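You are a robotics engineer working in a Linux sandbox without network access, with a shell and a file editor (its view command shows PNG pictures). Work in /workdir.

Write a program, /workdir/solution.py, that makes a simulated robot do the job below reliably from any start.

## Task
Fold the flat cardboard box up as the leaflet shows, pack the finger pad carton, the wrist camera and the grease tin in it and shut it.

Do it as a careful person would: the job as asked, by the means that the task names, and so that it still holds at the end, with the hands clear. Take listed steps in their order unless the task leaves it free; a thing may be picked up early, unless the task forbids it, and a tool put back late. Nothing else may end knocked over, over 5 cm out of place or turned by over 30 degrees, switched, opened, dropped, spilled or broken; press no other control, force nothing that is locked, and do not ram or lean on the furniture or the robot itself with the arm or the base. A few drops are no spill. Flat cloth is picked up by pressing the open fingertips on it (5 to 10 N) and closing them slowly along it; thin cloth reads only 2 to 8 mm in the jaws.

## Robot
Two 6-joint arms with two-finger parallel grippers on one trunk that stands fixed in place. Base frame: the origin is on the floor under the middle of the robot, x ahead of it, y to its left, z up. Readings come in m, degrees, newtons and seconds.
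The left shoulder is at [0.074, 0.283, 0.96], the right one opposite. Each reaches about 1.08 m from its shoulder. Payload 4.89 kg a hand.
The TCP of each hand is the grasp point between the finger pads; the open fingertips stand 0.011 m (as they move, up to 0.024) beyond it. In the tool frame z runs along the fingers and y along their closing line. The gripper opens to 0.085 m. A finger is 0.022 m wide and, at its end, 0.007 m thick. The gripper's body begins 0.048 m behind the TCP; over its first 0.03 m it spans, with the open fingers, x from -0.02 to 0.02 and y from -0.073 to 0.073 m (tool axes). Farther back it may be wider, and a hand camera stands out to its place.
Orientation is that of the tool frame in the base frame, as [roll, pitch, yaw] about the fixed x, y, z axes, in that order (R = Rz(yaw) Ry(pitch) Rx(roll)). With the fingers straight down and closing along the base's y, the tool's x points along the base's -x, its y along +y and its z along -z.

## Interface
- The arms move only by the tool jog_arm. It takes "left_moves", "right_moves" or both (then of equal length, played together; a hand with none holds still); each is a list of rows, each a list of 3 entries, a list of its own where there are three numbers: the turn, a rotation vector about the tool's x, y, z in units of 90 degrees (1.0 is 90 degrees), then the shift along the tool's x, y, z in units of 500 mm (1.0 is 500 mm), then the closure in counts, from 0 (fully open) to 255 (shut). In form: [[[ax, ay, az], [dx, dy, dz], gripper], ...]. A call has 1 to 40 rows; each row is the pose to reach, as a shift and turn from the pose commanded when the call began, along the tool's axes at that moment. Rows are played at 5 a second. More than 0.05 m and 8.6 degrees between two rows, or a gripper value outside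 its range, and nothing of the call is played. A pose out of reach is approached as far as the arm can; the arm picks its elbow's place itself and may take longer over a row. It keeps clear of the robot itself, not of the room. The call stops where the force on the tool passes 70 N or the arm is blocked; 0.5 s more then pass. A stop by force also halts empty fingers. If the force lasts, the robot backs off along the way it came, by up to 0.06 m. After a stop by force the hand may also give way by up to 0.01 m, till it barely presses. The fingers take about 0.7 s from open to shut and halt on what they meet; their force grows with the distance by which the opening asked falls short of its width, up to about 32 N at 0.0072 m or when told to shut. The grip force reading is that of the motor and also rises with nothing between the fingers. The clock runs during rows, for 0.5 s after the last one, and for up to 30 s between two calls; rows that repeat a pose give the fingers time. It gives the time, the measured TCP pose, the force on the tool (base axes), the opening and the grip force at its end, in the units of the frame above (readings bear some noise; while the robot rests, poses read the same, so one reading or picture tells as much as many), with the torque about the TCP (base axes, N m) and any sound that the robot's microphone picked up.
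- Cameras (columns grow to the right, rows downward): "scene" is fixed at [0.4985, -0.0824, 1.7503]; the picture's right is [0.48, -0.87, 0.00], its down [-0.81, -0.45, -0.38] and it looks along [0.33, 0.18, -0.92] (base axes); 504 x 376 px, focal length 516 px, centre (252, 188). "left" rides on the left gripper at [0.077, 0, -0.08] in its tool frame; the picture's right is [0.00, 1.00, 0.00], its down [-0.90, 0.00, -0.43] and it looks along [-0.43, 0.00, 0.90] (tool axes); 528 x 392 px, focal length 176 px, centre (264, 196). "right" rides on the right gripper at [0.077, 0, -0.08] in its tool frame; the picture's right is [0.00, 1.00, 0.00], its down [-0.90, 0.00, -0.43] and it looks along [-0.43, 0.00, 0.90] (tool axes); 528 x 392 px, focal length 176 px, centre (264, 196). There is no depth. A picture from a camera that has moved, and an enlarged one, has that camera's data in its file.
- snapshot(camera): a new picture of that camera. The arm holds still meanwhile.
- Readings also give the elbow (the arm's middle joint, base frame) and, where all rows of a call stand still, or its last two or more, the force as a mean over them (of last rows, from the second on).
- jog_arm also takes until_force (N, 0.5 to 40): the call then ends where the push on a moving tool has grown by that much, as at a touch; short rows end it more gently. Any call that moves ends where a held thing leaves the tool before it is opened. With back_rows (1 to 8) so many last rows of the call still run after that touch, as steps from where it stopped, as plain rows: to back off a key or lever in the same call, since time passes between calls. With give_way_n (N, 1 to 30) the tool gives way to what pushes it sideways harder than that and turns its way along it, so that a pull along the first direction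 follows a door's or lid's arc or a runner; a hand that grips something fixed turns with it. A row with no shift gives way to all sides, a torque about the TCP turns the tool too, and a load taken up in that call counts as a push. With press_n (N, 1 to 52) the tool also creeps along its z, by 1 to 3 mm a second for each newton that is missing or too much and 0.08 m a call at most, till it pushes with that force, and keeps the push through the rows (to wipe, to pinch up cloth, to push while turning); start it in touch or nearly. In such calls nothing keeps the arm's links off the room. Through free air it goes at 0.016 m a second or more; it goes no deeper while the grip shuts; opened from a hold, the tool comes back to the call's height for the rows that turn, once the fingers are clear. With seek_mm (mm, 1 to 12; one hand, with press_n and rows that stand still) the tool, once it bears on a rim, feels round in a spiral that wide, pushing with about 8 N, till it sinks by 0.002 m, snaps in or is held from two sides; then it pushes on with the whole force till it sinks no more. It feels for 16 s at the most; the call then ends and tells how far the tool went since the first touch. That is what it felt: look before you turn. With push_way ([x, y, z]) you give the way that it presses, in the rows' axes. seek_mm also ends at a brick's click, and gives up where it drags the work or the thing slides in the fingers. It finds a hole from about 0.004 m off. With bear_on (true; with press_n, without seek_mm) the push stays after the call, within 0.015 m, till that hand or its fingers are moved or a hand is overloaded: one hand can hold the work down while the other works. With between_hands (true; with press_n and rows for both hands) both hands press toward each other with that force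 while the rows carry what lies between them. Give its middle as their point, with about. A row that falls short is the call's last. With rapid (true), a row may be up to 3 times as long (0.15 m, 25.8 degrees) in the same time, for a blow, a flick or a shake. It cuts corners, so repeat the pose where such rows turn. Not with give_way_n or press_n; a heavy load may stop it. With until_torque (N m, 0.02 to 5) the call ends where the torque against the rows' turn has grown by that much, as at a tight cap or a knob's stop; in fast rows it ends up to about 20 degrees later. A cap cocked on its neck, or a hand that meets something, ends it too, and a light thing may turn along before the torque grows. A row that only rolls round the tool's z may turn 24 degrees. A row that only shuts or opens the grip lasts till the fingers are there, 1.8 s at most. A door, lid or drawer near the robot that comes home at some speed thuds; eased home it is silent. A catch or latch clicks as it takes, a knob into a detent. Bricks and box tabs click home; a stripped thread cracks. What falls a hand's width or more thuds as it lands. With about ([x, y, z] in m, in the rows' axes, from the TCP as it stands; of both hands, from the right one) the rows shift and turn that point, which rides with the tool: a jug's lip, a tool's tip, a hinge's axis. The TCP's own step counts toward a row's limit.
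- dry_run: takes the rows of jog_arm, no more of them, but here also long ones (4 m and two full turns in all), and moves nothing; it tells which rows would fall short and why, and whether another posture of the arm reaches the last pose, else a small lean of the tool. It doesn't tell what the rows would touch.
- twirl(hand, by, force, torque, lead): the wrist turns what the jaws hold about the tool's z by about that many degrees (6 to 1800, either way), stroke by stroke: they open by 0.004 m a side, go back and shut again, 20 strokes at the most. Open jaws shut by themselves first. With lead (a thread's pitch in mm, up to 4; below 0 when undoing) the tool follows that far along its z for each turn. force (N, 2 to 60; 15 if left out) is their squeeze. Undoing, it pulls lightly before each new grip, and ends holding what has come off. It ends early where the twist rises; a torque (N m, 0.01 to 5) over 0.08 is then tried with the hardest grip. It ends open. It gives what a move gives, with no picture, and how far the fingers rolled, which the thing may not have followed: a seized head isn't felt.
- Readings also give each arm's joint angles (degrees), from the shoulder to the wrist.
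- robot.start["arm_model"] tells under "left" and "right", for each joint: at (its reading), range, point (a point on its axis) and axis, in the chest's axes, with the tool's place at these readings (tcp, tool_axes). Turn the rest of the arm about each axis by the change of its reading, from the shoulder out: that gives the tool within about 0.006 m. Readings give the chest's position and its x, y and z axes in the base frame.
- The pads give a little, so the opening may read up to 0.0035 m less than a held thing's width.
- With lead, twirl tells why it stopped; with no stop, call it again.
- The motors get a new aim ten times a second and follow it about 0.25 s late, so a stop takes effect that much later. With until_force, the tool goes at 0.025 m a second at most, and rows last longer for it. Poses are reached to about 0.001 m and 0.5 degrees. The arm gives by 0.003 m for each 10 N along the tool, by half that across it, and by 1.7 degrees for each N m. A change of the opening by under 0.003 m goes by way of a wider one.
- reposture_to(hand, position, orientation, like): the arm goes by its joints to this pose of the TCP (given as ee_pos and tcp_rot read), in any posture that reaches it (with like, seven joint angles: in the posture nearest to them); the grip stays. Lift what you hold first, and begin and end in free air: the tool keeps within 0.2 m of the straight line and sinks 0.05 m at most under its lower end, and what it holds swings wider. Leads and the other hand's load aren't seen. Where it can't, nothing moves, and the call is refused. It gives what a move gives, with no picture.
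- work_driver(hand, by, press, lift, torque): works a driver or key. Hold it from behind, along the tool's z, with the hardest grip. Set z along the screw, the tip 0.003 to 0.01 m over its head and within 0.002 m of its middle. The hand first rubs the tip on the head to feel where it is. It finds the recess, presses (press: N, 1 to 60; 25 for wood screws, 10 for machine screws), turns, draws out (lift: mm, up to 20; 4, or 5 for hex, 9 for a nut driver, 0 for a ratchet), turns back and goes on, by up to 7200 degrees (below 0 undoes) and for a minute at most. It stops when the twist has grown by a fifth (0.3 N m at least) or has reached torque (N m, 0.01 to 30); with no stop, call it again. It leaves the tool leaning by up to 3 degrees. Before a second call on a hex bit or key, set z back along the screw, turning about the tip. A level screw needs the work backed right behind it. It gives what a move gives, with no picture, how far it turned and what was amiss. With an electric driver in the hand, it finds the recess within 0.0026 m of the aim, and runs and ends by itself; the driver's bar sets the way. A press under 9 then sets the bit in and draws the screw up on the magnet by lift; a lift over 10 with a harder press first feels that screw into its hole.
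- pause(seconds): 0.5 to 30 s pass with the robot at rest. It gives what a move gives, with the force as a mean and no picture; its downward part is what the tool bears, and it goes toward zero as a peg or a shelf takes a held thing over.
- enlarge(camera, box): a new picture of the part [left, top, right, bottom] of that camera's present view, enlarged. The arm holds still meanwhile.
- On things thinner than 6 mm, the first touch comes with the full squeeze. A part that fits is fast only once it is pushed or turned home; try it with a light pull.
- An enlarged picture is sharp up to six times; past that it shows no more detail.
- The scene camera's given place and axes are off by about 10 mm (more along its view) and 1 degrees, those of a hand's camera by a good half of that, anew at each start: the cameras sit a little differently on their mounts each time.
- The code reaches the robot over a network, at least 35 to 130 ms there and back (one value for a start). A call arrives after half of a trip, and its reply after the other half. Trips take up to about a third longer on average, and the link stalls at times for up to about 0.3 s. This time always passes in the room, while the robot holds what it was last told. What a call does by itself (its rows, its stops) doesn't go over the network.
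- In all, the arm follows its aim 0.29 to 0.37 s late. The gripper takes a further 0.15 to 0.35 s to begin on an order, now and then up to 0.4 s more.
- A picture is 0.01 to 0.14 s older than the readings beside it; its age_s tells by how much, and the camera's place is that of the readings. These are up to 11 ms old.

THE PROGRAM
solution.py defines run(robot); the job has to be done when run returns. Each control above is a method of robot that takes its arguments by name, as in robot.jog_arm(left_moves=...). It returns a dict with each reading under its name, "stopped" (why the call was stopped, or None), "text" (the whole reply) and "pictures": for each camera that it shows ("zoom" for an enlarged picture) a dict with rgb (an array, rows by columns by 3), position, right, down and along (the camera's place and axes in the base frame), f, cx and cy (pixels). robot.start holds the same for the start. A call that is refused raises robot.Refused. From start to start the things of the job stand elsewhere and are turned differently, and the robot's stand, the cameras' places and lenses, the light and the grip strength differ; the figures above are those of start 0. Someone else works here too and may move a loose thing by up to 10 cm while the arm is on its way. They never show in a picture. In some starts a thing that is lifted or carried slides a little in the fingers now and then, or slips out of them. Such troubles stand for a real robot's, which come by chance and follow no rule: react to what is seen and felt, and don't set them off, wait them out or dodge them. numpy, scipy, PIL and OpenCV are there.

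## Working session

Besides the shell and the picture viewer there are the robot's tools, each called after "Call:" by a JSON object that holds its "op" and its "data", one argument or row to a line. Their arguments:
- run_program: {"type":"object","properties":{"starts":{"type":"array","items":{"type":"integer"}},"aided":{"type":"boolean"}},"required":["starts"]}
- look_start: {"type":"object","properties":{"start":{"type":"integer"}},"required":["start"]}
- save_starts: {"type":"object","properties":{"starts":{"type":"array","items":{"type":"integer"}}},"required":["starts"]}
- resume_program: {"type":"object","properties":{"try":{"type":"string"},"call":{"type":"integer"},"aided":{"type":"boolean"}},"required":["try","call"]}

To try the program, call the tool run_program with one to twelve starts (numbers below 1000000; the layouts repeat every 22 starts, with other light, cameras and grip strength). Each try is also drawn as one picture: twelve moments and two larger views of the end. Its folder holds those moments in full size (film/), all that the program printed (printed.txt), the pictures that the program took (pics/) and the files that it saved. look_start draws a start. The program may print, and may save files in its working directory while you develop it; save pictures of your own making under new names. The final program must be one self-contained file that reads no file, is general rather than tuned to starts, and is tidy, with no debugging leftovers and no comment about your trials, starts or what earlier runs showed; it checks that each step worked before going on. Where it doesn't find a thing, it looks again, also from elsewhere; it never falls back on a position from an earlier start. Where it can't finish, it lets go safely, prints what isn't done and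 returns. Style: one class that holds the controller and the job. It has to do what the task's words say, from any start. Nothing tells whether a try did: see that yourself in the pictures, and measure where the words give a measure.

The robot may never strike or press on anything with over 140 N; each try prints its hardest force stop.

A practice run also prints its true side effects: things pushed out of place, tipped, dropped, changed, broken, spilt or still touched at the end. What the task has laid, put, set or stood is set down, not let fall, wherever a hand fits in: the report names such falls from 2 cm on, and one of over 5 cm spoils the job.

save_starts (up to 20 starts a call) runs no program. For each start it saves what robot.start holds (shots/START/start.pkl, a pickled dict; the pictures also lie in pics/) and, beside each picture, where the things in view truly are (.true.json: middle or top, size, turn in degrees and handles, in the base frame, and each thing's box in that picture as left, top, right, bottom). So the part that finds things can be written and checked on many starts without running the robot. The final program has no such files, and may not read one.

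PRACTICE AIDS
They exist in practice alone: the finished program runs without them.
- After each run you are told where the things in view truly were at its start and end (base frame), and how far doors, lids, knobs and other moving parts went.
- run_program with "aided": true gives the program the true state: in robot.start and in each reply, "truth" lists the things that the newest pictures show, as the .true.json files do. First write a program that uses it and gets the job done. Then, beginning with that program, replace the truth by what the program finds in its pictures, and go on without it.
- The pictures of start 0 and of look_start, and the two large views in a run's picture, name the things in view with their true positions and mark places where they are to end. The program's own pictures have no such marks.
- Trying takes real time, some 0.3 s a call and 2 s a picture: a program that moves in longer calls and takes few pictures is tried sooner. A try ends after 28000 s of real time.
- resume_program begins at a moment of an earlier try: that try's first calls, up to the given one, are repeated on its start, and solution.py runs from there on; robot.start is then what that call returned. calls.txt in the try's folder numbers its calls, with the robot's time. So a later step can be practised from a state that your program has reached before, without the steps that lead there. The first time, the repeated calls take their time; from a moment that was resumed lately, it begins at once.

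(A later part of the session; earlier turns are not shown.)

```bash
cd /workdir && cat src/05_paths.py src/10_init.py
```

```text
# ---------------------------------------------------------------- the fingers' paths, in the box's frame

# The free edge of a panel: a point of its hinge, the way out, how far out it lies, and the tool's rotation there.
Edge = namedtuple('Edge', 'hinge outward length rotation')


def at_edge(edge, beyond, angle=0, height=0.0):
    """The fingertip so far beyond a panel's edge, with the panel lifted by `angle`."""
    point = edge.hinge * (1, 1, 0) + (edge.length + beyond) * swing(edge.outward, Z, angle) + height * Z
    return tip(point, edge.rotation, lead=-edge.outward)


def sweep_path(edge, farthest):
    """Gets behind a lifted panel, lays it over to `farthest` and lets it come back."""
    def behind(angle):
        radius = edge.length - 0.011
        point = edge.hinge - CARD / 2 * swing(edge.outward, Z, angle + 90)
        if angle < 90:
            point = point + edge.length * swing(edge.outward, Z, angle) - np.interp(angle, [45, 90], [0.015, 0.011]) * Z
        else:
            point = point + radius * swing(edge.outward, Z, angle)
        return tip(point, edge.rotation, lead=-edge.outward)

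    path = [behind(angle) for angle in np.r_[np.linspace(24, farthest, 36), np.linspace(farthest, farthest / 2.3, 12)]]
    return [shifted(path[0], 0.012 * edge.outward)] + path + [shifted(path[-1], 0.015 * edge.outward + 0.02 * Z)]


def ear_path(sx, sy, rotation):
    """Walks a finger round an ear's hinge from outside till the ear lies along its side, and lets it come back."""
    def behind(angle, distance=0.0):
        along, face = swing(sy * Y, -sx * X, angle), swing(sy * Y, -sx * X, angle + 90)
        distance += CARD / 2 + abs(face @ rotation[:, :2]) @ (0.011, 0.007)
        return tip(np.array([sx * 0.0915, sy * 0.0832, 0.016]) + 0.04 * along - distance * face, rotation)

    angles = np.r_[np.linspace(-50, 170, 36), np.linspace(170, 72, 10)]
    return [behind(-50, 0.008)] + [behind(angle) for angle in angles]


def roll_paths(sx):
    """Pushes the front wall up, then opens so that one finger lays the inner wall over, and pinches the two together.

    Gives three paths: the beginning for walls that stretch out, that for walls that curl already, and the pinching."""
    x, camera = sx * 0.05, sx * X

    def pushing(angle):
        point = np.array([x, -0.088, CARD / 2 + 0.003 * np.cos(np.radians(angle))]) + 0.086 * swing(-Y, Z, angle)
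        return tip(point, tool(camera, 25 - angle / 9, -Y), lead=Y)

    def laying(angle, width):
        point = np.array([x, -0.0835, 0.055]) + 0.038 * swing(Z, Y, angle) - 0.003 * swing(Z, Y, angle + 90)
        rotation = tool(camera, 15 * ramp(angle, 90, 30), -Y)
        return tip(point - np.sign(rotation[1, 1]) * rotation[:, 1] * (width / 2 + 0.007 * ramp(angle, 100, 80)),
                   rotation, width)

    def straddling(angle, lean, width):
        rotation = tool(camera, lean, -Y)
        point = np.array([x, -0.0885, CARD / 2]) + 0.042 * swing(-Y, Z, angle)
        return tip(point + np.sign(rotation[1, 1]) * rotation[:, 1] * width / 2, rotation, width)

    stretched = [shifted(pushing(3), -0.025 * Y)] + [pushing(angle) for angle in np.linspace(3, 103, 30)]
    stretched += [laying(30 + k, 0.0055 * k) for k in range(9)]
    stretched += [laying(angle, 0.044) for angle in np.linspace(40, 100, 20)]
    curled = [shifted(straddling(35, 35, 0.08), 0.004 * Z - 0.012 * Y)]
    curled += [straddling(angle, 35, 0.08) for angle in np.linspace(35, 90, 14)]
    curled += [straddling(90, 35, width) for width in np.linspace(0.074, 0.05, 5)] + [straddling(90, 20, 0.046)]
    laid = [laying(angle, 0.044) for angle in np.linspace(103, 130, 10)]
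    pinching = [tip((x, -0.0885 + max(width, 0.0095) / 2, z), tool(camera), width)
                for width, z in ((0.036, 0.025), (0.028, 0.021), (0.02, 0.018), (0.014, 0.018), (0.008, 0.018))]
    return stretched + laid, curled + laid, pinching


def raise_path(camera):
    """Closes on the standing flap, swings its hinge round the back wall's foot past upright, and comes half back."""
    def holding(angle):
        rotation = tool(camera, np.interp(angle, [0, 30, 100], [0, 10, 30]), -Y)
        hinge = PANELS['back wall'][1] + np.interp(angle, [0, 20, 100], [0.216, 0.213, 0.212]) * swing(Y, Z, angle)
        return tip(hinge - 0.016 * rotation[:, 2], rotation, CARD)[0], 0.0

    closing = [tip((0, 0.318 - 0.0155 * t, 0.021), tool(camera), 0.05 - 0.047 * t) for t in np.arange(6) / 6]
    return closing + [holding(angle) for angle in np.r_[np.linspace(0.5, 102, 33), np.linspace(102, 55, 12)]]


def shut_paths(camera, first_lean):
    """The three paths of the hand that moves the lid.

    It swings the lid upright (a waypoint for any angle); it spreads, so that one finger brings the lid over while
    the other stands behind the back wall; and it tips about that finger, so that the first lowers the lid."""
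    def front_finger(point, lean, width=0.0):
        return tip(point, tool(camera, lean, Y), width, lead=-Y)

    def swinging(angle):
        lean = np.interp(angle, [30, 55], [first_lean, 25])
        overlap = 0.03 * swing(Z, Y, lean) * (1, ramp(angle, 95, 65), 1)
        return front_finger(0.0865 * Y + 0.214 * swing(Y, Z, angle) - overlap, lean)

    def on_lid(opening, radius, lean, width):
        point = np.array([0, 0.0865, 0.0547]) + radius * swing(-Y, Z, opening) + CARD / 2 * swing(Z, Y, opening)
        return front_finger(point, lean, width)

    def backing(lean):
        rotation = tool(camera, lean, Y)
        return tip(np.array([0, 0.0885, 0.04]) - np.sign(rotation[1, 1]) * rotation[:, 1] * 0.0425, rotation, 0.085)

    spreading = [on_lid(86 - 6 * t, 0.125 - 0.051 * t, 25, 0.085 * t) for t in np.linspace(0, 1, 14)]
    pushing = [on_lid(angle, np.interp(angle, [45, 80], [0.08, 0.074]), np.interp(angle, [36, 80], [35, 25]), 0.085)
               for angle in np.linspace(80, 36, 24)]
    return swinging, spreading + pushing, [backing(lean) for lean in np.linspace(35, 20, 16)]


def grasp_pose(camera_side, lean, span):
    """The TCP's pose for gripping a low thing `span` wide that lies at the origin."""
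    rotation = tool(camera_side, lean, camera_side)
    low = 0.003 + 0.011 * abs(np.sin(np.radians(lean)))
    return tip(0.011 * Z + rotation[:, 2] * (0.011 - low) / np.cos(np.radians(lean)), rotation, span)[0]


def thing_points(name):
    """Points spread over the top and bottom of a thing, in its own frame."""
    length, width, height = THINGS[name][0]
    return lattice(np.linspace(-0.5, 0.5, 5) * length, np.linspace(-0.5, 0.5, 4) * width, [0, height])


def thing_outline(name, margin=0.0):
    """Points round a thing, `margin` outside of its rim, in its own frame."""
    length, width, _ = THINGS[name][0]
    if length == width:
        return np.array([swing(X, Y, angle) * (width / 2 + margin) for angle in range(0, 360, 20)])
    signs = np.array([(-1, -1, 0), (1, -1, 0), (1, 1, 0), (-1, 1, 0)])
    return rim(signs * (length / 2 + margin, width / 2 + margin, 0), 0.01)[0]


# What a hand holds: the jaws' opening, and the thing's points in the hand's frame.
Load = namedtuple('Load', 'span points')

# A way to carry a thing: the hand, its TCP's pose in the thing's frame, the jaws' opening before the grip,
# the load, the TCP's last pose in the box's frame, and whether that is in the box.
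Carry = namedtuple('Carry', 'hand grasp opening load drop direct')

# A step of the job: its ways, the best first, and a call that tells whether it is done. A way is (act, phases):
# the call that does it, and for each of its phases the waypoints of each hand, in the box's frame.
Step = namedtuple('Step', 'name ways done')


def phase(hand, waypoints, hold=None, **needs):
    """One hand comes down to its waypoints and rises from them, while the other stays at `hold`.

    A point given as `backed` must have the table under it."""
    above = [shifted(end, Z * max(FREE_HEIGHTS[0] - end[0][2, 3], 0)) for end in (waypoints[0], waypoints[-1])]
    return {hand: list(waypoints) + above, OTHER[hand]: [hold] if hold else [], **needs}


class BoxPacker:
    """The controller of both arms and the job. A step that cannot go on raises RuntimeError."""

    def __init__(self, robot):
        self.robot = robot
        self.reading = robot.start
        self.aim = {hand: self.tcp(hand) for hand in HANDS}
        self.width = {hand: WIDE for hand in HANDS}
        self.astray = list(HANDS)                # the hands that do not stand back, the last one moved first
        self.tries = Counter()                   # how often each step was begun
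        self.clicks = 0                          # the clicks heard since the front wall was last raised
        self.mounts = {camera: np.zeros(6) for camera in ('scene',) + HANDS}
        self.table_hues = dict.fromkeys(self.mounts, TABLE_HUES)
        self.place = None                        # the box's x, y and yaw
        self.bends = {}                          # the angle at which each bent crease rests
        self.worked = []                         # the creases that were bent since the last look
        self.seated = False                      # whether the front wall's tabs are all the way down
        self.things = dict.fromkeys(THINGS)      # where the things lie that are still to pack
        self.packed = {}                         # the corners of what the others cover of the box's floor
        self.table = None                        # the corners of the table top
        self.easel = np.zeros(GRID.shape[:2])    # the height of the leaflet's easel over each cell
        self.ball = None                         # where the tennis ball lies in its dish
        self.clutter = np.zeros(GRID.shape[:2])  # the height of all else that stands on the table
        self.room = None                         # the distance to the nearest obstacle, by level and cell

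    # ------------------------------------------------------------ moving

    def tcp(self, hand):
        rotation = Rotation.from_euler('xyz', self.reading[f'{hand}_tcp_rot'], degrees=True)
        return pose(self.reading[f'{hand}_ee_pos'], rotation.as_matrix())

    def body(self, hand):
        return arm_body(hand, self.tcp(hand), self.reading[f'{hand}_opening'])[:2]

    def force(self, hand):
        """The force on a hand, in the box's frame."""
        return np.array(self.reading[f'{hand}_ft_force']) @ lying(self.place)[:3, :3]

    def placed(self, waypoints):
        """Waypoints of the box's frame in the base frame."""
        return [(lying(self.place) @ frame, width) for frame, width in waypoints]

    def move(self, hand, waypoints, step=0.04, **options):
        """Plays waypoints (TCP pose, opening) in rows of at most `step`. Tells whether a touch ended them."""
        rows, last = [], self.aim[hand]
        for frame, width in waypoints:
            rows += [(between, width) for between in glide(last, frame, step)]
            last = frame
        self.astray = [hand] + [other for other in self.astray if other != hand]
        while rows:
            played, rows, moves = rows[:40], rows[40:], []
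            for frame, width in played:
                change = np.linalg.inv(self.aim[hand]) @ frame
                moves.append([(Rotation.from_matrix(change[:3, :3]).as_rotvec(degrees=True) / 90).tolist(),
                              (change[:3, 3] / 0.5).tolist(), float(255 * np.clip(1 - width / WIDE, 0, 1))])
            self.reading = self.robot.jog_arm(**{f'{hand}_moves': moves}, **options)
            self.clicks += ''.join(re.findall('heard:.*', self.reading['text'])).count('click')
            self.aim[hand], self.width[hand] = played[-1]
            stop = self.reading['stopped'] or ''
            if stop or options or np.linalg.norm(self.reading[f'{hand}_ft_force']) < 2:
                self.aim[hand] = self.tcp(hand)
            if 'as much as was asked' in stop:
                return True
            if 'left the tool' in stop:
                row = re.search(r'row (\d+)', stop)
                unplayed = played[min(int(row[1]), len(played)) - 1 if row else -1:]
                return self.move(hand, unplayed + rows, step, **options)
            if stop:
                raise RuntimeError(stop)
        return False

    def follow(self, hand, waypoints, step=0.01, **options):
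        return self.move(hand, self.placed(waypoints), step, **options)

    def grip(self, hand, width):
        self.move(hand, [(self.aim[hand], width)] * 3)

    @contextmanager
    def opening_after(self, hand, width):
        """Lets go of the box in the end whatever happens, so that the hand never rises with it."""
        try:
            yield
        finally:
            self.grip(hand, width)

    def press(self, hand, force, shift=np.zeros(3)):
        """Presses straight down, and keeps it up while the other hand works."""
        frame = pose(shift) @ self.aim[hand]
        self.move(hand, [(frame, self.width[hand])] * 7, press_n=force, bear_on=True, push_way=(-frame[2, :3]).tolist())

    def hover(self, hand, waypoint, height):
        """Goes to a height over a waypoint of the box, and makes sure that the box is still there."""
        self.travel(hand, *self.placed([shifted(waypoint, height * Z)]))
        self.look_closely()

    def touch(self, hand, waypoint):
        """Sets the fingertips on the box."""
        self.hover(hand, waypoint, 0.07)
        self.follow(hand, [shifted(waypoint, 0.009 * Z)], 0.015)
        if not self.follow(hand, [shifted(waypoint, -0.006 * Z)], 0.002, until_force=4):
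            raise RuntimeError('the fingers do not feel the box')

    def hold(self, hand, waypoint, force):
        """Holds the box down, without pushing it sideways."""
        self.touch(hand, waypoint)
        self.press(hand, force)
        sideways = np.multiply(self.reading[f'{hand}_ft_force'], (1, 1, 0))
        if np.linalg.norm(sideways) > 4:
            self.press(hand, force, 0.0002 * sideways)

    def margin(self, hand, poses, width):
        """For TCP poses: the least distance to an obstacle or to the limits of reach, and the arm's balls."""
        centres, radii, slack = arm_body(hand, poses, width)
        over_table = (centres[..., 2] - radii)[..., 6:].min(-1) - TABLE
        return np.minimum.reduce([slack, (self.room_at(centres) - radii).min(-1), over_table + 0.005]), (centres, radii)

    def free_margin(self, hand, poses, width, airborne=True, load=None):
        """The margin with the other arm where it is now and, for the `airborne` poses, with the box as well.

        An airborne load must also clear everything, and stay over the table in case it slips."""
        margin, balls = self.margin(hand, poses, width)
        points = carry(lying(self.place), panel_points(self.bends, 0.03))
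        box = points, np.full(len(points), 0.015)
        aloft = gap(*balls, *box)
        if load:
            points = carry(poses, load.points)
            aloft = np.minimum.reduce([aloft, gap(points, np.full(len(load.points), 0.005), *box),
                                       self.room_at(points).min(-1) - 0.005, inset(self.table, poses[:, :3, 3])])
        return np.minimum.reduce([margin, gap(*balls, *self.body(OTHER[hand])), np.where(airborne, aloft, 1)])

    def route(self, hand, start, goal, width=0.0, load=None, least=-0.004):
        """A way from one pose to another (up, across and down) with a margin of at `least` so much, or None."""
        base = ARM_BASE[hand]
        ends = np.array([start, goal])
        inward = unit((base - ends[:, :3, 3]) * (1, 1, 0))
        rolls = np.degrees(np.arctan2(np.cross(inward, ends[:, :3, 0])[:, 2], (inward * ends[:, :3, 0]).sum(1)))
        centre = 12 * np.sign(base[1])  # the middle of the last joint's range
        roll = ((rolls - centre + 180) % 360 - 180 + centre).mean()
        inward = unit(inward.sum(0))
        radius = np.linalg.norm((base - ends[:, :3, 3])[:, :2], axis=1).mean()
        width, heights = (load.span, CARRY_HEIGHTS) if load else (width, FREE_HEIGHTS)
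        best, best_score = None, -np.inf
        for pull, aside, height in itertools.product((None, 0, 0.12, -0.1, 0.25), (0, 15, -15), heights):
            if pull is None and aside:
                continue
            over = [pose(Z * np.clip(TABLE + height - end[2, 3], 0, 0.26)) @ end for end in ends]
            if pull is not None:
                way = turn(Z, aside) @ inward
                middle = (base - way * (radius - pull)) * (1, 1, 0) + Z * max(TABLE + height, min(ends[:, 2, 3]))
                over.insert(1, pose(middle, tool(turn(Z, roll) @ way, 15 * (radius - pull > 0.7), way)))
            corners = [start] + over + [goal]
            legs = [glide(a, b, 0.025) for a, b in zip(corners, corners[1:])]
            airborne = np.repeat([False] + [True] * (len(legs) - 2) + [False], [len(leg) for leg in legs])
            margins = self.free_margin(hand, np.array([start] + sum(legs, [])), width, np.append(False, airborne), load)
            from_ends = np.minimum(np.arange(len(margins)), np.arange(len(margins))[::-1])
            at_ends = min(margins[0], margins[-1])
            score = (margins - np.minimum(0.012, at_ends + 0.002 * from_ends)).min()
            if score > best_score and margins.min() > min(least, at_ends - 0.006):
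                best, best_score = corners[1:], score
            if score > -0.003:
                break
        return best

    def park(self, hand):
        """Takes an empty hand out of the other's way, to its own side."""
        goal = pose(ARM_BASE[hand] + (0.4, 0, 0.14), tool(-X))
        away = np.linalg.norm((goal - self.aim[hand])[:3, 3]) > 0.01
        if away and (route := self.route(hand, self.aim[hand], goal, self.width[hand], least=0.004)):
            self.move(hand, [(frame, self.width[hand]) for frame in route])

    def travel(self, hand, waypoint, load=None):
        """Goes to a waypoint through free air, and makes sure of being there. An idle hand makes way if need be."""
        goal, width = waypoint
        start = self.aim[hand]
        find_route = partial(self.route, hand, start, goal, max(width, self.width[hand]), load)
        if (route := find_route()) is None and OTHER[hand] not in self.astray:
            self.park(OTHER[hand])
            route = find_route()
        if route is None:
            raise RuntimeError(f'the {hand} hand has no clear way')
        self.move(hand, [(route[0], self.width[hand])] + [(frame, width) for frame in route[1:-1]])
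        self.move(hand, [waypoint] * 2, 0.02)
        self.move(hand, [waypoint])
        miss = np.linalg.inv(goal) @ self.tcp(hand) - np.eye(4)
        if np.linalg.norm(miss[:3, 3]) > 0.004 or np.abs(miss[:3, :3]).max() > 0.04:
            self.move(hand, [(frame, width) for frame in route[-2::-1] + [start]])
            raise RuntimeError(f'the {hand} hand did not get where it should')

    def lift_clear(self, hand):
        """Takes a hand that is down at the work straight up, or back along its fingers if there is more room so."""
        start = self.aim[hand]
        rise = TABLE + 0.12 - start[2, 3]
        if rise > 0.01:
            goals = np.array([pose(way * rise / way[2]) @ start for way in (Z, -start[:3, 2])])
            margins = np.minimum(self.free_margin(hand, goals, self.width[hand], False), 0.005)
            self.move(hand, [(goals[np.argmax(margins)], self.width[hand])], 0.02)
```

```bash
cd /workdir && sed -n 1,300p src/40_job.py
```

```text
    # ------------------------------------------------------------ folding

    @staticmethod
    def holds(point, away, *states):
        """Poses for holding the box down at a point, leaning `away`, clear of the card in all its `states`."""
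        points = np.concatenate([panel_points(bends) for bends in states])
        leans = [(lean, turn(Z, angle) @ away) for lean in (15, 28) for angle in (0, 45, -45, 90, -90)]
        return clear_of(points, [tip(np.append(point, CARD), tool(turn(Z, angle) @ way, lean, way))
                                 for angle in (0, 90, -90) for lean, way in leans])

    def is_bent(self, name, least):
        return self.bends.get(name, 0) >= least

    def expect(self, bends):
        """Notes where creases that are being worked should come to rest; the next look measures them."""
        self.bends.update(bends)
        self.worked = [name for name in bends if not self.is_locked(name)]

    def crease_step(self, name, before, along, hold_at, farthest, rests):
        """Lifts a flat panel by its edge and bends it to `farthest`, from where the card springs back to `rests`."""
        _, hinge, outward, corners = PANELS[name]
        length = ((corners - hinge) @ outward).max()
        holds = self.holds(hold_at, -outward, before, {**before, name: 90}, {**before, name: farthest})
        ways = []
        for side in (outward, -outward):
            edge = Edge(hinge + along, outward, length, tool(side))
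            sweep = sweep_path(edge, farthest)
            keys = [at_edge(edge, 0.013), sweep[len(sweep) // 4], sweep[len(sweep) // 2 + 3]]
            ways += [(partial(self.crease, hand, hold, edge, sweep, name, rests),
                      [phase(hand, keys, hold, backed=(*hold_at, 0))])
                     for hold in holds for hand in HANDS]
        return Step(f'folding the {name}', ways, lambda: self.is_bent(name, rests[name] - 20) or self.is_raised())

    def crease(self, hand, hold, edge, sweep, name, rests):
        self.hold(OTHER[hand], hold, 40)
        self.bends = {name: angle for name, angle in self.bends.items() if name not in ('back wall', 'lid')}
        if self.is_bent(name, 15):
            self.hover(hand, sweep[0], 0)
        else:
            self.lift_edge(hand, edge, name, 56)
        self.expect(rests)
        self.follow(hand, sweep)

    def lift_edge(self, hand, edge, name, angle):
        """Pushes a fingertip against the edge of a flat panel, and carries it up by friction."""
        self.hover(hand, at_edge(edge, 0.008), 0.035)
        self.follow(hand, [at_edge(edge, 0.008, height=0.005)] * 2)
        felt = self.follow(hand, [at_edge(edge, 0.008, height=-0.0015)], 0.001, until_force=3)
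        height, bite = self.tcp(hand)[2, 3] - finger_reach(0) - TABLE if felt else 0.0, 0.005
        if height > 0.0018:
            raise RuntimeError('the finger came down on the card')
        heel = carry(lying(self.place), [edge.hinge + (edge.length + 0.035) * edge.outward])
        if felt and inset(self.table, heel)[0] > 0:
            height -= 0.0006
        else:  # the finger has yet to pass over the table's edge, and must not catch on it
            height += 0.0006
            self.follow(hand, [at_edge(edge, 0.01, height=0.003), at_edge(edge, 0.008, height=height)])
        self.expect({name: 0.4 * angle})
        self.follow(hand, [at_edge(edge, -bite, height=height)], 0.003)
        lack = 10 - self.force(hand) @ edge.outward
        if lack > 1.5:
            bite += min(lack / 2700, 0.004)
            self.follow(hand, [at_edge(edge, -bite, height=height)], 0.003)
        arc = [at_edge(edge, -bite, a, height) for a in range(2, angle + 1, 2)]
        self.follow(hand, arc[:28])
        caught = self.force(hand) @ edge.outward > 2.5
        away = at_edge(edge, 0.013, height=(edge.length - bite) * np.sin(np.radians(angle)))
        self.follow(hand, arc[28:] + [away], 0.008)
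        if not caught:
            raise RuntimeError('the edge slipped off the finger')

    def ear_step(self, side, end, before):
        """Turns an ear in, round the end of its upright side."""
        name, sx, sy = f'{side} {end} ear', SIDES[side], ENDS[end]
        holds = self.holds((0, -sy * 0.05), -sy * Y, before, {**before, name: 150})
        ways = []
        for lean, camera in itertools.product((10, 20), (sy * Y, sx * X, -sx * X, -sy * Y)):
            path = ear_path(sx, sy, tool(camera, lean, sy * Y))
            ways += [(partial(self.fold_ear, hand, hold, path, name), [phase(hand, path[:37:12], hold)])
                     for hold in holds for hand in HANDS]
        return Step(f'folding the {name}', ways, partial(self.is_bent, name, 52))

    def fold_ear(self, hand, hold, path, name):
        self.hold(OTHER[hand], hold, 25)
        self.hover(hand, path[0], 0.06)
        if self.follow(hand, path[:1], 0.01, until_force=5):
            raise RuntimeError('the finger came down on the ear')
        side = PANELS[name][0]
        self.expect({side: self.bends[side], name: 83})
        self.follow(hand, path[1:], 0.02)

    def square_step(self, side, before):
        """Pushes a side upright again that has leant out while its ears were turned in."""
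        name, outward = f'{side} side', SIDES[side] * X
        ways = []
        for way, camera in itertools.product((-Y, Y), (outward, -outward)):
            rotation = tool(camera, 12, way)
            path = [tip(outward * x + 0.035 * (way + Z), rotation, lead=-outward) for x in (0.128, 0.091, 0.125)]
            holds = self.holds((-0.02 * outward - 0.01 * way)[:2], -unit(outward + way), before)
            ways += [(partial(self.square, hand, hold, path, name), [phase(hand, path[:2], hold)])
                     for hold in holds for hand in HANDS]
        title = f'squaring the {name}'
        return Step(title, ways, lambda: self.is_bent(name, 79 - 2 * self.tries[title]))

    def square(self, hand, hold, path, name):
        self.hold(OTHER[hand], hold, 30)
        self.hover(hand, path[0], 0.04)
        self.expect({name: 82})
        self.follow(hand, path, 0.005)

    def front_step(self, before):
        """Raises the front wall, rolls its inner half over the ears and presses its tabs into the floor's slots."""
        holds = self.holds((0, 0.04), Y, before)
        ways = []
        for sx, camera in itertools.product((-1, 1), (-Y, Y)):
            edge = Edge(-0.143 * Y + CARD / 2 * Z, -Y, 0.0535, tool(camera))
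            stretched, _, pinching = paths = roll_paths(sx)
            keys = [at_edge(edge, 0.013), shifted(stretched[0], 0.05 * Z)]
            keys += [stretched[k] for k in (0, 30, -7)] + pinching[-1:]
            pinch = tip((sx * 0.05, -0.0833, 0.02), tool(sx * X, 12, sx * X), 0.011)
            lean_to = unit(15 * Y - 12 * sx * X)
            for lean, press_camera in itertools.product((19, 28), (Y, -sx * X)):
                press = tip((-sx * 0.045, -0.081, WALL), tool(press_camera, lean, lean_to))
                ways += [(partial(self.roll_front, hand, hold, edge, paths, pinch, press),
                          [phase(hand, keys, hold), phase(OTHER[hand], [press], pinch)])
                         for hold in holds for hand in HANDS]
        return Step('rolling the front wall', ways, partial(self.is_locked, 'front wall'))

    def roll_front(self, hand, hold, edge, paths, pinch, press):
        if self.is_bent('front wall', 85) and self.tries['rolling the front wall'] > 2:
            self.expect(TRAY)  # the wall does not spring back, so its tabs went in unheard
            return
        stretched, curled, pinching = paths
        roll = curled if self.is_bent('front wall', 35) and self.is_bent('inner wall', 50) else stretched
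        self.hold(OTHER[hand], hold, 35)
        if not (self.is_bent('front wall', 15) or self.is_bent('inner wall', 20)):
            self.lift_edge(hand, edge, 'inner wall', 75)
        self.hover(hand, roll[0], 0)
        self.expect({'front wall': 52, 'inner wall': 67, 'wall top': 30})
        self.clicks = 0
        self.follow(hand, roll, 0.015)
        try:
            with self.opening_after(hand, WIDE):
                for waypoint in pinching:
                    self.follow(hand, [waypoint] * 3)
                self.follow(hand, [(pinching[-1][0], 0.03), (pinch[0], 0.03)])
                self.click_tabs(hand, press)
        finally:
            if self.clicks:
                self.expect(TRAY)

    def click_tabs(self, hand, press):
        """One hand pinches the rolled wall ever more tightly, and the other presses on it till the tabs click in."""
        other = OTHER[hand]
        self.grip(hand, 0.009)
        self.move(other, [(pose(0.075 * Z) @ self.aim[other], 0.0)], 0.02)
        self.travel(other, *self.placed([shifted(press, 0.018 * Z)]))
        for width, forces in ((0.009, (20, 32)), (0.0055, (30, 42)), (0.0, (35, 50))):
            if self.clicks < 2:
                self.grip(hand, width)
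                if self.follow(other, [shifted(press, -0.006 * Z)], 0.002, until_force=5):
                    for force in forces:
                        self.press(other, force)
                self.follow(other, [shifted(press, 0.028 * Z)])
        if not self.clicks:
            raise RuntimeError('the tabs did not click into their slots')

    def seat_step(self):
        """Presses squarely on the locked front wall, since its tabs click before they are all the way down."""
        presses = [tip((0, -0.0833, WALL), tool(camera, lean, X)) for lean in (0, 8, -8) for camera in (Y, -Y)]
        ways = [(partial(self.seat, hand, press), [phase(hand, [press])]) for press in presses for hand in HANDS]
        title = 'pressing the front wall home'
        return Step(title, ways, lambda: self.seated or self.tries[title] > 2)

    def seat(self, hand, press):
        self.hold(hand, press, 30)
        self.press(hand, 50)
        self.seated = self.force(hand)[2] > 42 and self.tcp(hand)[2, 3] < TABLE + press[0][2, 3] + 0.001

    def raise_step(self, before):
        """Takes the lid by its flap and swings it up, which creases the back wall."""
        holds = self.holds((0, -0.03), -Y, before)
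        ways = []
        for camera in (X, -X):
            path = raise_path(camera)
            ways += [(partial(self.raise_lid, hand, hold, path), [phase(hand, [path[k] for k in (0, 6, 22, 38)], hold)])
                     for hold in holds for hand in HANDS]
        return Step('raising the lid', ways, self.is_raised)

    def is_raised(self):
        return self.lid_angle() > 20

    def lid_angle(self):
        """How far the lid's end stands raised, seen from the foot of the back wall."""
        _, y, z = carry(panel_frames(self.bends)['lid'], [PANELS['flap'][1]])[0] - PANELS['back wall'][1]
        return np.degrees(np.arctan2(z, y))

    def raise_lid(self, hand, hold, path):
        self.hold(OTHER[hand], hold, 30)
        self.hover(hand, path[0], 0.05)
        with self.opening_after(hand, 0.05):
            self.follow(hand, path[:7] + path[6:7] * 4, 0.015)
            if self.reading[f'{hand}_grip_force'] < 5 or self.reading[f'{hand}_opening'] > 0.012:
                raise RuntimeError('the flap is not between the fingers')
            self.expect({'back wall': 24, 'lid': 12, 'flap': 48})
            self.follow(hand, path[7:], 0.02)
        self.move(hand, [(self.aim[hand] @ pose(-0.06 * Z), 0.05)], 0.02)

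    # ------------------------------------------------------------ packing

    def pack_step(self, name):
        place = self.things[name]
        hand = nearer_hand(self.table.mean(0) if place is None else lying(place)[:3, 3])
        keys = [[tip(0.03 * way + 0.005 * Z, tool(side), 0.05) for way in (X, -X, Y, -Y)] for side in (-X, Y, -Y, X)]
        ways = [(partial(self.pack, name), [phase(hand, waypoints)]) for waypoints in keys] * TRIES
        return Step(f'packing the {name}', ways, lambda: name in self.packed)

    def hunt(self, name):
        """Looks for a thing from above the box and from all along the table, till it is found."""
        strip = np.linspace(self.table[[0, 3]].mean(0), self.table[[1, 2]].mean(0), 7)[1:-1]
        box, front = carry(lying(self.place), [0 * Y, -0.3 * Y])
        for target in sorted([box, *strip], key=lambda target: np.linalg.norm(target - front)):
            hand = nearer_hand(target)
            self.park(OTHER[hand])
            if self.viewpoint(hand, target, 0.33, (0, 15, 30), lambda rotations: -rotations[:, 2, 2]):
                views = [self.photograph(hand), self.photograph('scene')]
                place, quality = self.search_thing(views, name, target[:2], 0.33)
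                if quality > 0.45:
                    self.things[name] = place
                    return
        raise RuntimeError(f'the {name} is not to be found')

    def grasps(self, name, box):
        """The grasps (hand, waypoint, lean, the thing's size along and across the jaws) that have room, the best first.

        After failures their order is shuffled more and more, so that the same grasp is not tried forever."""
        length, width, _ = THINGS[name][0]
        frame = lying(self.things[name])
        around = carry(np.linalg.inv(frame) @ lying(self.place), box)
        failures = self.tries[f'packing the {name}'] - 1
        chance, options = np.random.default_rng(failures), []
        headings = range(0, 360, 15 if length == width else 90)
        for hand, heading, lean in itertools.product(HANDS, headings, range(-48, 41, 8)):
            span, across = (length, width) if heading % 180 else (width, length)
            grasp, opening = grasp_pose(swing(X, Y, heading), lean, span), min(span + 0.024, WIDE)
            poses = frame @ np.array([grasp @ pose(-back * Z) for back in (0, 0.035, 0.07)] + [pose(0.085 * Z) @ grasp])
            margin = self.margin(hand, poses, opening)[0].min()
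            if margin > -0.004 and (margin := min(margin, hand_gap(around, (grasp, opening), 0), 0.008)) > -0.006:
                cost = abs(lean) / 100 + 8 * (span - width) - 100 * margin + 0.02 * (hand != nearer_hand(frame[:3, 3]))
                options.append((cost + chance.normal(0, 0.02 * failures), hand, (grasp, opening), lean, span, across))
        return [option[1:] for option in sorted(options, key=lambda option: option[0])]

    def plan_carry(self, name):
        """How to take a thing to the box or, if the hand must lean far to reach it, first to a nearer spot.

        None if no hand can grip it where it lies."""
        self.map_room(without=name)
        box = panel_points(self.bends, 0.008)
        options = self.grasps(name, box)
        upright = [option for option in options if abs(option[2]) <= 24]
        for direct, choice in ((True, upright[:8]), (False, options[:8])):
            for hand, waypoint, lean, span, across in choice:
                grasp, opening = waypoint
                load = Load(span, carry(np.linalg.inv(grasp), thing_points(name)))
                if direct:
                    drop = self.plan_drop(hand, lean, span, across, box)
                else:
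                    drop = self.plan_fetch(hand, waypoint, name)
                if drop is not None and self.route(hand, pose(0.02 * Z) @ lying(self.things[name]) @ grasp,
                                                   pose(0.08 * Z) @ lying(self.place) @ drop, load=load):
                    return Carry(hand, grasp, opening, load, drop, direct)
        return None

    def plan_drop(self, hand, lean, span, across, box):
        """The TCP's pose for setting a thing down on the box's floor, as far into a corner as the fingers fit."""
        taken = [lattice(*np.linspace(low, high, 7).T, [0.012, 0.022]) for low, high in self.packed.values()]
        obstacles = np.concatenate([box[box[:, 2] > 0.01]] + taken)
        best, best_score = None, -np.inf
        for side in (X, -X, Y, -Y):
            half = (abs(side) * across + abs(np.cross(side, Z)) * span)[:2] / 2
            for spot in lattice(np.arange(-0.048, 0.049, 0.008), np.arange(-0.044, 0.053, 0.008)):
                low, high = spot - half, spot + half
                if abs(spot).sum() + 0.03 < best_score or (low < FLOOR_ROOM[0]).any() or (high > FLOOR_ROOM[1]).any():
                    continue
                if any(np.maximum(low - other[1], other[0] - high).max() < 0.008 for other in self.packed.values()):
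                    continue
                drop = pose(np.append(spot, CARD)) @ grasp_pose(side, lean, span)
                room = hand_gap(obstacles, (drop, span + 0.009), 0)
                margin = self.margin(hand, lying(self.place) @ np.array([drop, pose(0.085 * Z) @ drop]), span)[0].min()
                score = abs(spot).sum() + 10 * min(room, 0.001) + min(margin, 0.02)
                if room > -0.004 and margin > 0.004 and score > best_score:
                    best, best_score = drop, score
        return best

    def plan_fetch(self, hand, waypoint, name):
        """The TCP's pose, in the box's frame, for setting a thing down on the nearest free spot in easy reach."""
        grasp, opening = waypoint
        shifts = lattice(np.arange(-0.5, 0.5, 0.02), np.arange(-0.5, 0.5, 0.02), [0, -30, 30])
        frames = lying(self.things[name] + shifts[np.argsort(np.linalg.norm(shifts * (1, 1, 0.001), axis=1))][1:])
        spots, box = frames[:, :3, 3], carry(lying(self.place), panel_points(self.bends, 0.03))
```

```bash
cd /workdir && sed -n 300,560p src/40_job.py; cat src/30_plan.py
```

```text
        spots, box = frames[:, :3, 3], carry(lying(self.place), panel_points(self.bends, 0.03))
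        near = np.linalg.norm((spots - ARM_BASE[hand])[:, :2], axis=1) < 0.84
        free = (self.room_at(spots) > 0.07) & (np.linalg.norm(spots[:, None] - box, axis=-1).min(1) > 0.08)
        for drop in frames[near & free & (inset(self.table, spots) > 0.06)] @ grasp:
            if self.free_margin(hand, np.array([drop, pose(0.085 * Z) @ drop]), opening).min() > 0.004:
                return np.linalg.inv(lying(self.place)) @ drop
        return None

    def drag_shifts(self, name):
        """The shifts along which a thing can be drawn, first those that bring it nearer and into the open."""
        frame, box = lying(self.things[name]), carry(lying(self.place), panel_points(self.bends, 0.02))
        outline = carry(frame, thing_points(name)[::2])
        lengths = 0.03, 0.05, 0.07, 0.1, 0.14, 0.18, 0.24
        shifts = np.array([swing(X, Y, angle) * length for angle in range(0, 360, 15) for length in lengths])
        swept = outline + shifts[:, None, None] * np.linspace(0.1, 1, 12)[:, None, None]
        clear = self.room_at(swept).min((1, 2)) >= min(0.004, self.room_at(outline).min())
        off_box = np.linalg.norm(swept[:, -1, :, None] - box, axis=-1).min((1, 2)) > 0.03
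        shifts = shifts[clear & off_box & (inset(self.table, swept).min((1, 2)) > 0.005)]
        goals = frame[:3, 3] + shifts
        reach = np.min([np.linalg.norm(goals - base, axis=1) for base in ARM_BASE.values()], axis=0)
        costs = np.maximum(reach, 0.9) - np.minimum(self.room_at(goals), 0.08) + 0.05 * np.linalg.norm(shifts, axis=1)
        return shifts[np.argsort(costs)]

    def plan_drag(self, name):
        """A hand, its TCP's pose with the shut fingertips on a thing's top, and the shift along which to draw it.

        The fingertips go toward the rim only if need be, and never so near the leading edge that the thing tips."""
        top = lying(self.things[name]) @ pose(THINGS[name][0][2] * Z)
        shifts, outline = self.drag_shifts(name), carry(top, thing_outline(name))
        ways = [swing(X, Y, angle) for angle in range(0, 360, 15)]
        for spot in carry(top, np.r_[[np.zeros(3)], thing_outline(name, -0.013), thing_outline(name, -0.007)]):
            poses = np.array([tip(spot, tool(turn(Z, angle) @ way, lean, way), lead=way * lean)[0]
                              for lean in range(0, 61, 6) for way in ways for angle in (90, -90, 180, 0)])
            room = {hand: np.minimum(*[self.free_margin(hand, pose(rise * Z) @ poses, 0.0) for rise in (0, 0.04)])
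                    for hand in HANDS}
            steady = inset(outline, spot + 0.01 * unit(shifts)) > 0
            for shift, hand in itertools.product(shifts[steady][:40], HANDS):
                if len(free := poses[room[hand] > -0.002]):
                    margins = np.min([self.free_margin(hand, pose(t * shift) @ free, 0.0)
                                      for t in np.linspace(0, 1, 5)], axis=0)
                    if margins.max() > -0.002:
                        return hand, free[np.argmax(np.minimum(margins, 0.008))], shift
        raise RuntimeError(f'no hand can get at the {name}')

    def drag(self, name):
        """Draws a thing that cannot be gripped where it lies to a better spot, with the fingertips on its top."""
        hand, frame, shift = self.plan_drag(name)
        above, planned = pose(0.04 * Z) @ frame, self.things[name]
        self.park(OTHER[hand])
        self.travel(hand, (above, 0.0))
        if abs(above[2, 1]) < 0.3 and self.margin(hand, above, WIDE)[0] > -0.002:
            self.grip(hand, WIDE)  # lets the camera see between the fingers
        self.spot_thing(hand, name)
        self.grip(hand, 0.0)
        moved = (self.things[name] - planned) * (1, 1, 0)
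        if np.linalg.norm(moved) > 0.008:
            return
        if not self.move(hand, [(pose(moved - 0.012 * Z) @ frame, 0.0)], 0.003, until_force=2):
            self.things[name] = None
            raise RuntimeError(f'the fingers did not find the {name}')
        start = self.aim[hand]
        rows = [(start, 0.0)] * 4 + [(pose(t * shift) @ start, 0.0) for t in (0.01, 0.03, 0.06, 0.1, 1)]
        self.move(hand, rows, 0.008, press_n=5, push_way=(-start[2, :3]).tolist())
        self.move(hand, [(pose(0.06 * Z) @ self.aim[hand], 0.0)], 0.01)
        self.things[name] = planned + 0.7 * shift
        self.spot_thing(hand, name)

    def spot_thing(self, hand, name):
        """Notes where a hand's camera sees a thing near its noted place, and tells whether it does."""
        place, quality = self.search_thing([self.photograph(hand)], name, self.things[name][:2], 0.13)
        if quality > 0.4:
            self.things[name] = place
        return quality > 0.4

    def pack(self, name):
        """Picks a thing up and sets it down where planned or, if that fails on the way, back where it lay."""
        if (plan := self.approach(name)) is None:
            if not self.note_packed(name):
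                self.drag(name)
            return
        hand, place = plan.hand, self.things[name]
        frame = lying(place) @ pose(Z * CARD * self.is_inside(place)) @ plan.grasp
        self.move(hand, [(frame @ pose(-0.04 * Z), plan.opening)], 0.01)
        if self.move(hand, [(frame, plan.opening)], 0.005, until_force=6):
            raise RuntimeError(f'the fingers came down on the {name}')
        self.grip(hand, 0.0)
        self.check_held(hand, name, plan.opening)
        self.move(hand, [(pose(0.02 * Z) @ frame, 0.0)], 0.008)
        self.check_held(hand, name, plan.opening)
        self.things[name] = None
        try:
            self.travel(hand, *self.placed([(pose(0.08 * Z) @ plan.drop, 0.0)]), plan.load)
            self.check_held(hand, name, plan.opening)
            if plan.direct:
                self.look_closely()
            if self.follow(hand, [(pose(0.012 * Z) @ plan.drop, 0.0)], 0.01, until_force=5):
                raise RuntimeError(f'the {name} met something on its way down')
        except RuntimeError:
            if self.is_holding(hand):
                self.lift_clear(hand)
                self.travel(hand, (pose(0.02 * Z) @ frame, 0.0), plan.load)
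                self.set_down(hand, name, frame)
                self.things[name] = place
            raise
        frame = lying(self.place) @ plan.drop
        self.set_down(hand, name, frame)
        place, quality = self.search_thing([self.photograph(hand)], name, frame[:2, 3], 0.03)
        self.things[name] = place if quality > 0.25 else place_of(frame @ np.linalg.inv(plan.grasp))
        self.note_packed(name)

    def note_packed(self, name):
        """Counts a thing as packed, and tells so, if it lies on the box's floor clear of the wings and flap."""
        length, width, _ = THINGS[name][0]
        frame = np.linalg.inv(lying(self.place)) @ lying(self.things[name])
        half = abs(frame[:2, :2]) @ (length / 2, width / 2) if length > width else width / 2
        low, high = frame[:2, 3] - half, frame[:2, 3] + half
        if (low > FLOOR_ROOM[0] - 0.007).all() and (high < FLOOR_ROOM[1] + 0.007).all():
            self.packed[name] = low, high
            del self.things[name]
        return name in self.packed

    def approach(self, name):
        """Takes the open hand over a thing, following it if it was moved. Gives the plan for carrying it, if any."""
        if self.things[name] is None:
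            self.hunt(name)
        for hand in self.astray + list(HANDS):
            self.park(hand)
        length, width, _ = THINGS[name][0]
        for _ in range(4):
            if (plan := self.plan_carry(name)) is None:
                return None
            hand, planned = plan.hand, self.things[name]
            self.park(OTHER[hand])
            self.travel(hand, (lying(planned) @ plan.grasp @ pose(-0.07 * Z), plan.opening))
            if not self.spot_thing(hand, name):
                self.things[name] = None
                raise RuntimeError(f'the {name} is not where it was')
            place = self.things[name]
            place[2] = planned[2] + ((place[2] - planned[2] + 90) % 180 - 90) * (length > width)
            if np.abs((place - planned) / (0.012, 0.012, 12)).max() < 1:
                return plan
        raise RuntimeError(f'the {name} does not stay where it is')

    def set_down(self, hand, name, frame):
        """Lowers what a hand holds till it bears, near the TCP pose `frame`, lets go and rises."""
        self.move(hand, [(pose(-0.004 * Z) @ frame, 0.0)], 0.002, until_force=3)
        self.check_held(hand, name, 0.03)
        self.grip(hand, self.reading[f'{hand}_opening'] + 0.01)
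        self.move(hand, [(pose(0.085 * Z) @ self.aim[hand], self.width[hand])], 0.015)
        self.grip(hand, WIDE)

    def is_inside(self, place):
        return inset(PANELS['floor'][3], carry(np.linalg.inv(lying(self.place)), [lying(place)[:3, 3]]))[0] > 0.015

    def is_holding(self, hand):
        return self.width[hand] == 0 and self.reading[f'{hand}_opening'] > 0.012

    def check_held(self, hand, name, width):
        if not self.is_holding(hand):
            self.grip(hand, width)
            raise RuntimeError(f'the {name} is not between the fingers')

    # ------------------------------------------------------------ shutting

    def shut_step(self):
        """One hand swings the lid over and backs the box; the other tucks the flap in and presses the lid home."""
        ways = []
        for first_lean, front_camera, camera, lean in itertools.product((25, 16), (-Y, -X, X), (X, -X), (35, 45)):
            swinging, bring_over, lower = shut_paths(camera, first_lean)
            keys = [shifted(swinging(28), 0.06 * Y + 0.07 * Z)]
            keys += [swinging(angle) for angle in (28, 55, 95)] + bring_over[13::12]
            hold = tip((0, -0.083, WALL), tool(front_camera, lean, -Y))
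            tuck = partial(tip, rotation=tool(front_camera, 15, -Y), lead=Y)
            tucking = [tuck((0, -0.13, 0.05)), tuck((0, -0.055, 0.06))]
            ways += [(partial(self.shut, hand, hold, tuck, swinging, bring_over, lower),
                      [phase(hand, keys, hold)] + [phase(OTHER[hand], tucking, back) for back in lower[::15]])
                     for hand in HANDS]
        return Step('shutting the lid', ways, self.is_shut)

    def shut(self, hand, hold, tuck, swinging, bring_over, lower):
        other, first = OTHER[hand], min(self.lid_angle() - 1, 93)
        behind = shifted(swinging(first), 0.022 * Y - 0.008 * Z)
        self.hold(other, hold, 10)
        self.hover(hand, shifted(behind, 0.038 * Y), 0.08)
        if self.follow(hand, [behind], 0.02, until_force=5):
            raise RuntimeError('the hand came down on the lid')
        self.expect({'back wall': 55, 'lid': 50, 'flap': 55})
        self.follow(hand, [swinging(angle) for angle in np.arange(first, 96, 2.5)] + bring_over, 0.02)
        self.follow(other, [shifted(hold, 0.008 * Z), shifted(hold, 0.01 * Z - 0.02 * Y), tuck((0, -0.135, 0.06))])
        self.follow(hand, lower[:1], 0.003)
        self.follow(other, [tuck((0, -0.115, 0.035))])
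        self.follow(other, [tuck((0, -0.089, 0.035))], 0.004)
        self.follow(other, [tuck((0, -0.125, 0.045)), tuck((0, -0.12, 0.1))])
        self.follow(other, [tuck((0, y, z)) for y, z in ((-0.095, 0.088), (-0.086, 0.076), (-0.072, 0.062))], 0.004)
        self.follow(hand, lower[1:])
        self.follow(other, [tuck((0, y, z)) for y, z in ((-0.09, 0.064), (-0.09, 0.1), (-0.055, 0.1))])
        caught = self.follow(other, [tuck((0, -0.058, WALL + 0.003))], 0.003, until_force=20)
        self.move(hand, [(self.aim[hand] @ pose(-0.05 * Z), WIDE)], 0.01)
        if caught:
            raise RuntimeError('the lid does not go down')
        self.bends.update(SHUT)
        self.worked = ['back wall', 'lid', 'flap']

    def is_shut(self):
        return self.is_bent('lid', 174 - self.bends.get('back wall', 0))

    # ------------------------------------------------------------ the job

    def steps(self):
        """The leaflet's steps, each planned for the shape that the box has by then."""
        steps, bends = [], {}
        for side, sx in SIDES.items():
            rests = {f'{side} side': 82, f'{side} front ear': -34, f'{side} back ear': -34}
            steps.append(self.crease_step(f'{side} side', bends, 0 * Y, (-sx * 0.035, 0), 172, rests))
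            bends = {**bends, **rests}
        for end, side in itertools.product(ENDS, SIDES):
            steps.append(self.ear_step(side, end, bends))
            bends = {**bends, f'{side} {end} ear': 83}
        steps += [self.square_step(side, bends) for side in SIDES] + [self.front_step(bends), self.seat_step()]
        bends = {**bends, **TRAY}
        for side, sx in SIDES.items():
            rests = {f'{side} wing': 90}
            steps.append(self.crease_step(f'{side} wing', bends, 0.237 * Y, (-sx * 0.03, 0.225), 176, rests))
            bends = {**bends, **rests}
        steps.append(self.crease_step('flap', bends, 0 * X, (0, 0.21), 116, {'flap': 59}))
        steps.append(self.raise_step({**bends, 'flap': 59}))
        return steps + [self.pack_step(name) for name in THINGS] + [self.shut_step()]

    def attempt(self, steps):
        """Tries the first of the steps, and looks what has come of it."""
        name = steps[0].name
        if self.tries[name] == TRIES:
            raise RuntimeError(f'{name} fails again and again')
        self.tries[name] += 1
        try:
            self.make_room(steps)()
        except (RuntimeError, self.robot.Refused) as error:
            print(f'{name}: {error}')
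        self.look()

    def run(self):
        undone = [Step('folding, packing and shutting the box', [], None)]
        try:
            self.survey()
            steps = self.steps()
            while undone := [step for step in steps if not step.done()]:
                self.attempt(undone)
            print('The box is folded, packed and shut.')
        except (RuntimeError, self.robot.Refused) as error:
            print(f'Stopped: {error}. Not done: ' + ', '.join(step.name for step in undone))
            for hand in self.astray:
                self.lift_clear(hand)


def run(robot):
    BoxPacker(robot).run()
    # ------------------------------------------------------------ making room

    def rate(self, ways, places):
        """For each place of the box, the margin of the roomiest way (ample ones rate alike) and that way's number."""
        frames, known = lying(places), {}
        best, chosen = np.full(len(places), -0.03), np.zeros(len(places), int)

        def posed(hand, waypoint):
            key = hand, waypoint[0].tobytes(), waypoint[1]
            if key not in known:
                margin, (centres, radii) = self.margin(hand, frames @ waypoint[0], waypoint[1])
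                known[key] = margin, np.float32(centres), np.float32(radii)
            return known[key]

        for number, (_, phases) in enumerate(ways):
            margin = np.full(len(places), AMPLE)
            for waypoints, hand in itertools.product(phases, HANDS):
                for waypoint in waypoints[hand]:
                    margin = np.minimum(margin, posed(hand, waypoint)[0])
            for waypoints in phases:
                if 'backed' in waypoints:
                    margin = np.minimum(margin, inset(self.table, carry(frames, [waypoints['backed']])[:, 0]) - 0.02)
                for left, right in itertools.product(waypoints['left'], waypoints['right']):
                    better = margin > best + 0.002
                    if better.any():
                        (_, centres, radii), (_, others, other_radii) = posed('left', left), posed('right', right)
                        between = gap(centres[better], radii, others[better], other_radii)
                        margin[better] = np.minimum(margin[better], between)
            better = margin > best + 0.002
            best[better], chosen[better] = margin[better], number
        return best, chosen

    def standing(self, places):
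        """How well the box stands at places: its distance from obstacles, and from tipping off the table."""
        frames = lying(places)
        clear = self.room_at(carry(frames, panel_points(self.bends, 0.02))).min(-1)
        bearing = [(x, y, 0) for x in (-0.07, 0.07) for y in (-0.07, 0.07)] + [(0, -0.12, 0), (0, 0.2, 0)]
        return clear, inset(self.table, carry(frames, bearing)).min(-1)

    def make_room(self, steps):
        """Gives a way not yet tried for the first step. If the step lacks room, or has failed twice where the box
        lies, the box is slid to where it has room, and as many of the later steps as can be. A box with things in it
        is not slid, so packing needs room for all."""
        ways, needed = steps[0].ways, len(steps) if len(steps) <= len(THINGS) + 2 else 1
        elsewhere = needed == 1 and self.tries[steps[0].name] in (3, 5, 7)
        for _ in range(3):
            now = min(self.rate(step.ways, [self.place])[0][0] for step in steps[:needed])
            if self.packed or now > 0.004 and not elsewhere:
                break
            if not self.slide_for(steps, needed, min(now + 0.004, 0.009), 0.05 * elsewhere):
                break
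            elsewhere = False
            self.look()
        (margin,), (chosen,) = self.rate(ways, [self.place])
        if margin < -0.008:
            raise RuntimeError('there is no room for it')
        return ways.pop(chosen)[0]

    def slide_for(self, steps, needed, least_margin, least_shift):
        """Slides the box to a place with room for the first `needed` steps; tells whether there is one.

        The flat blank can only be pressed and drawn along, which does not turn it."""
        sides = [name for name in ('near side', 'far side') if self.is_bent(name, 60)]
        offsets = np.arange(-0.3, 0.31, 0.02)
        shifts = lattice(offsets, offsets, np.arange(-48, 49, 8) if sides else [0])
        lengths = np.linalg.norm(shifts[:, :2], axis=1)
        places = self.place + shifts[(lengths >= least_shift) & (lengths < 0.3)]
        places = places[inset(self.table, places) > 0.08]
        clear_now, borne_now = self.standing([self.place])
        for t in (1, 0.15, 0.3, 0.5, 0.75):
            clear, borne = self.standing(self.place + t * (places - self.place))
            places = places[(clear >= min(0.015, clear_now[0] - 0.005 + 0.02 * t))
                            & (borne >= min(0, borne_now[0] + 0.02 * t))]
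        effort = np.linalg.norm((places - self.place) * (1, 1, 0.003), axis=1)
        margins, served = np.full(len(places), AMPLE), np.zeros(len(places))
        alive = np.arange(len(places))
        for number, step in enumerate(steps):
            margin = self.rate(step.ways, places[alive])[0]
            keep = margin > (least_margin if number < needed else 0.008)
            alive, margin = alive[keep], margin[keep]
            margins[alive], served[alive] = np.minimum(margins[alive], margin), number + 1
            alive = alive[margins[alive] > 0.008] if number >= needed - 1 else alive
            if not len(alive):
                break
        slides = self.slide_ways(sides)
        order = np.argsort(effort - 0.1 * served - 15 * margins)
        for place in places[order[served[order] >= needed][:60]]:
            track = np.linspace(self.place, place, 9)
            room = [self.free_margin(hand, pose(rise * Z) @ lying(track) @ frame, width, False).min()
                    for hand, _, (frame, width) in slides for rise in (0, 0.08)]
            room = np.reshape(room, (-1, 2)).min(1)
            if max(room) > 0.005:
                self.slide(*slides[np.argmax(np.minimum(room, AMPLE))], track)
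                return True
        return False

    def slide_ways(self, sides):
        """Ways to take hold of the box (hand, side, waypoint): by one of the standing `sides`, else on its floor."""
        spots = [(name, PANELS[name][2] * 0.0925 + 0.03 * Z, (-Y, Y)) for name in sides]
        spots = spots or [(None, CARD * Z, (-X, Y, X, -Y))]
        points = panel_points(self.bends)
        return [(hand, side, waypoint) for lean in (0, -15, 15, -28) for side, spot, cameras in spots for hand in HANDS
                for waypoint in clear_of(points, [tip(spot, tool(camera, lean, camera), 0.056) for camera in cameras])]

    def slide(self, hand, side, waypoint, track):
        """Takes the box along a track of places, gripping a side or else pressing the open fingertips on it."""
        if side:
            self.hover(hand, waypoint, 0.05)
            if self.follow(hand, [waypoint], until_force=4):
                raise RuntimeError('the fingers came down on the box')
            self.grip(hand, 0.0)
            self.expect({side: max(self.bends[side], 82)})
        else:
            self.touch(hand, waypoint)
            self.press(hand, 10)
        held = np.linalg.inv(lying(self.place)) @ self.aim[hand]
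        pressing = {} if side else {'press_n': 10, 'push_way': (-held[2, :3]).tolist()}
        with self.opening_after(hand, waypoint[1]):
            self.move(hand, [(frame @ held, self.width[hand]) for frame in lying(track[1:])], 0.012, **pressing)
        self.place, self.astray = track[-1], [hand, OTHER[hand]]
```

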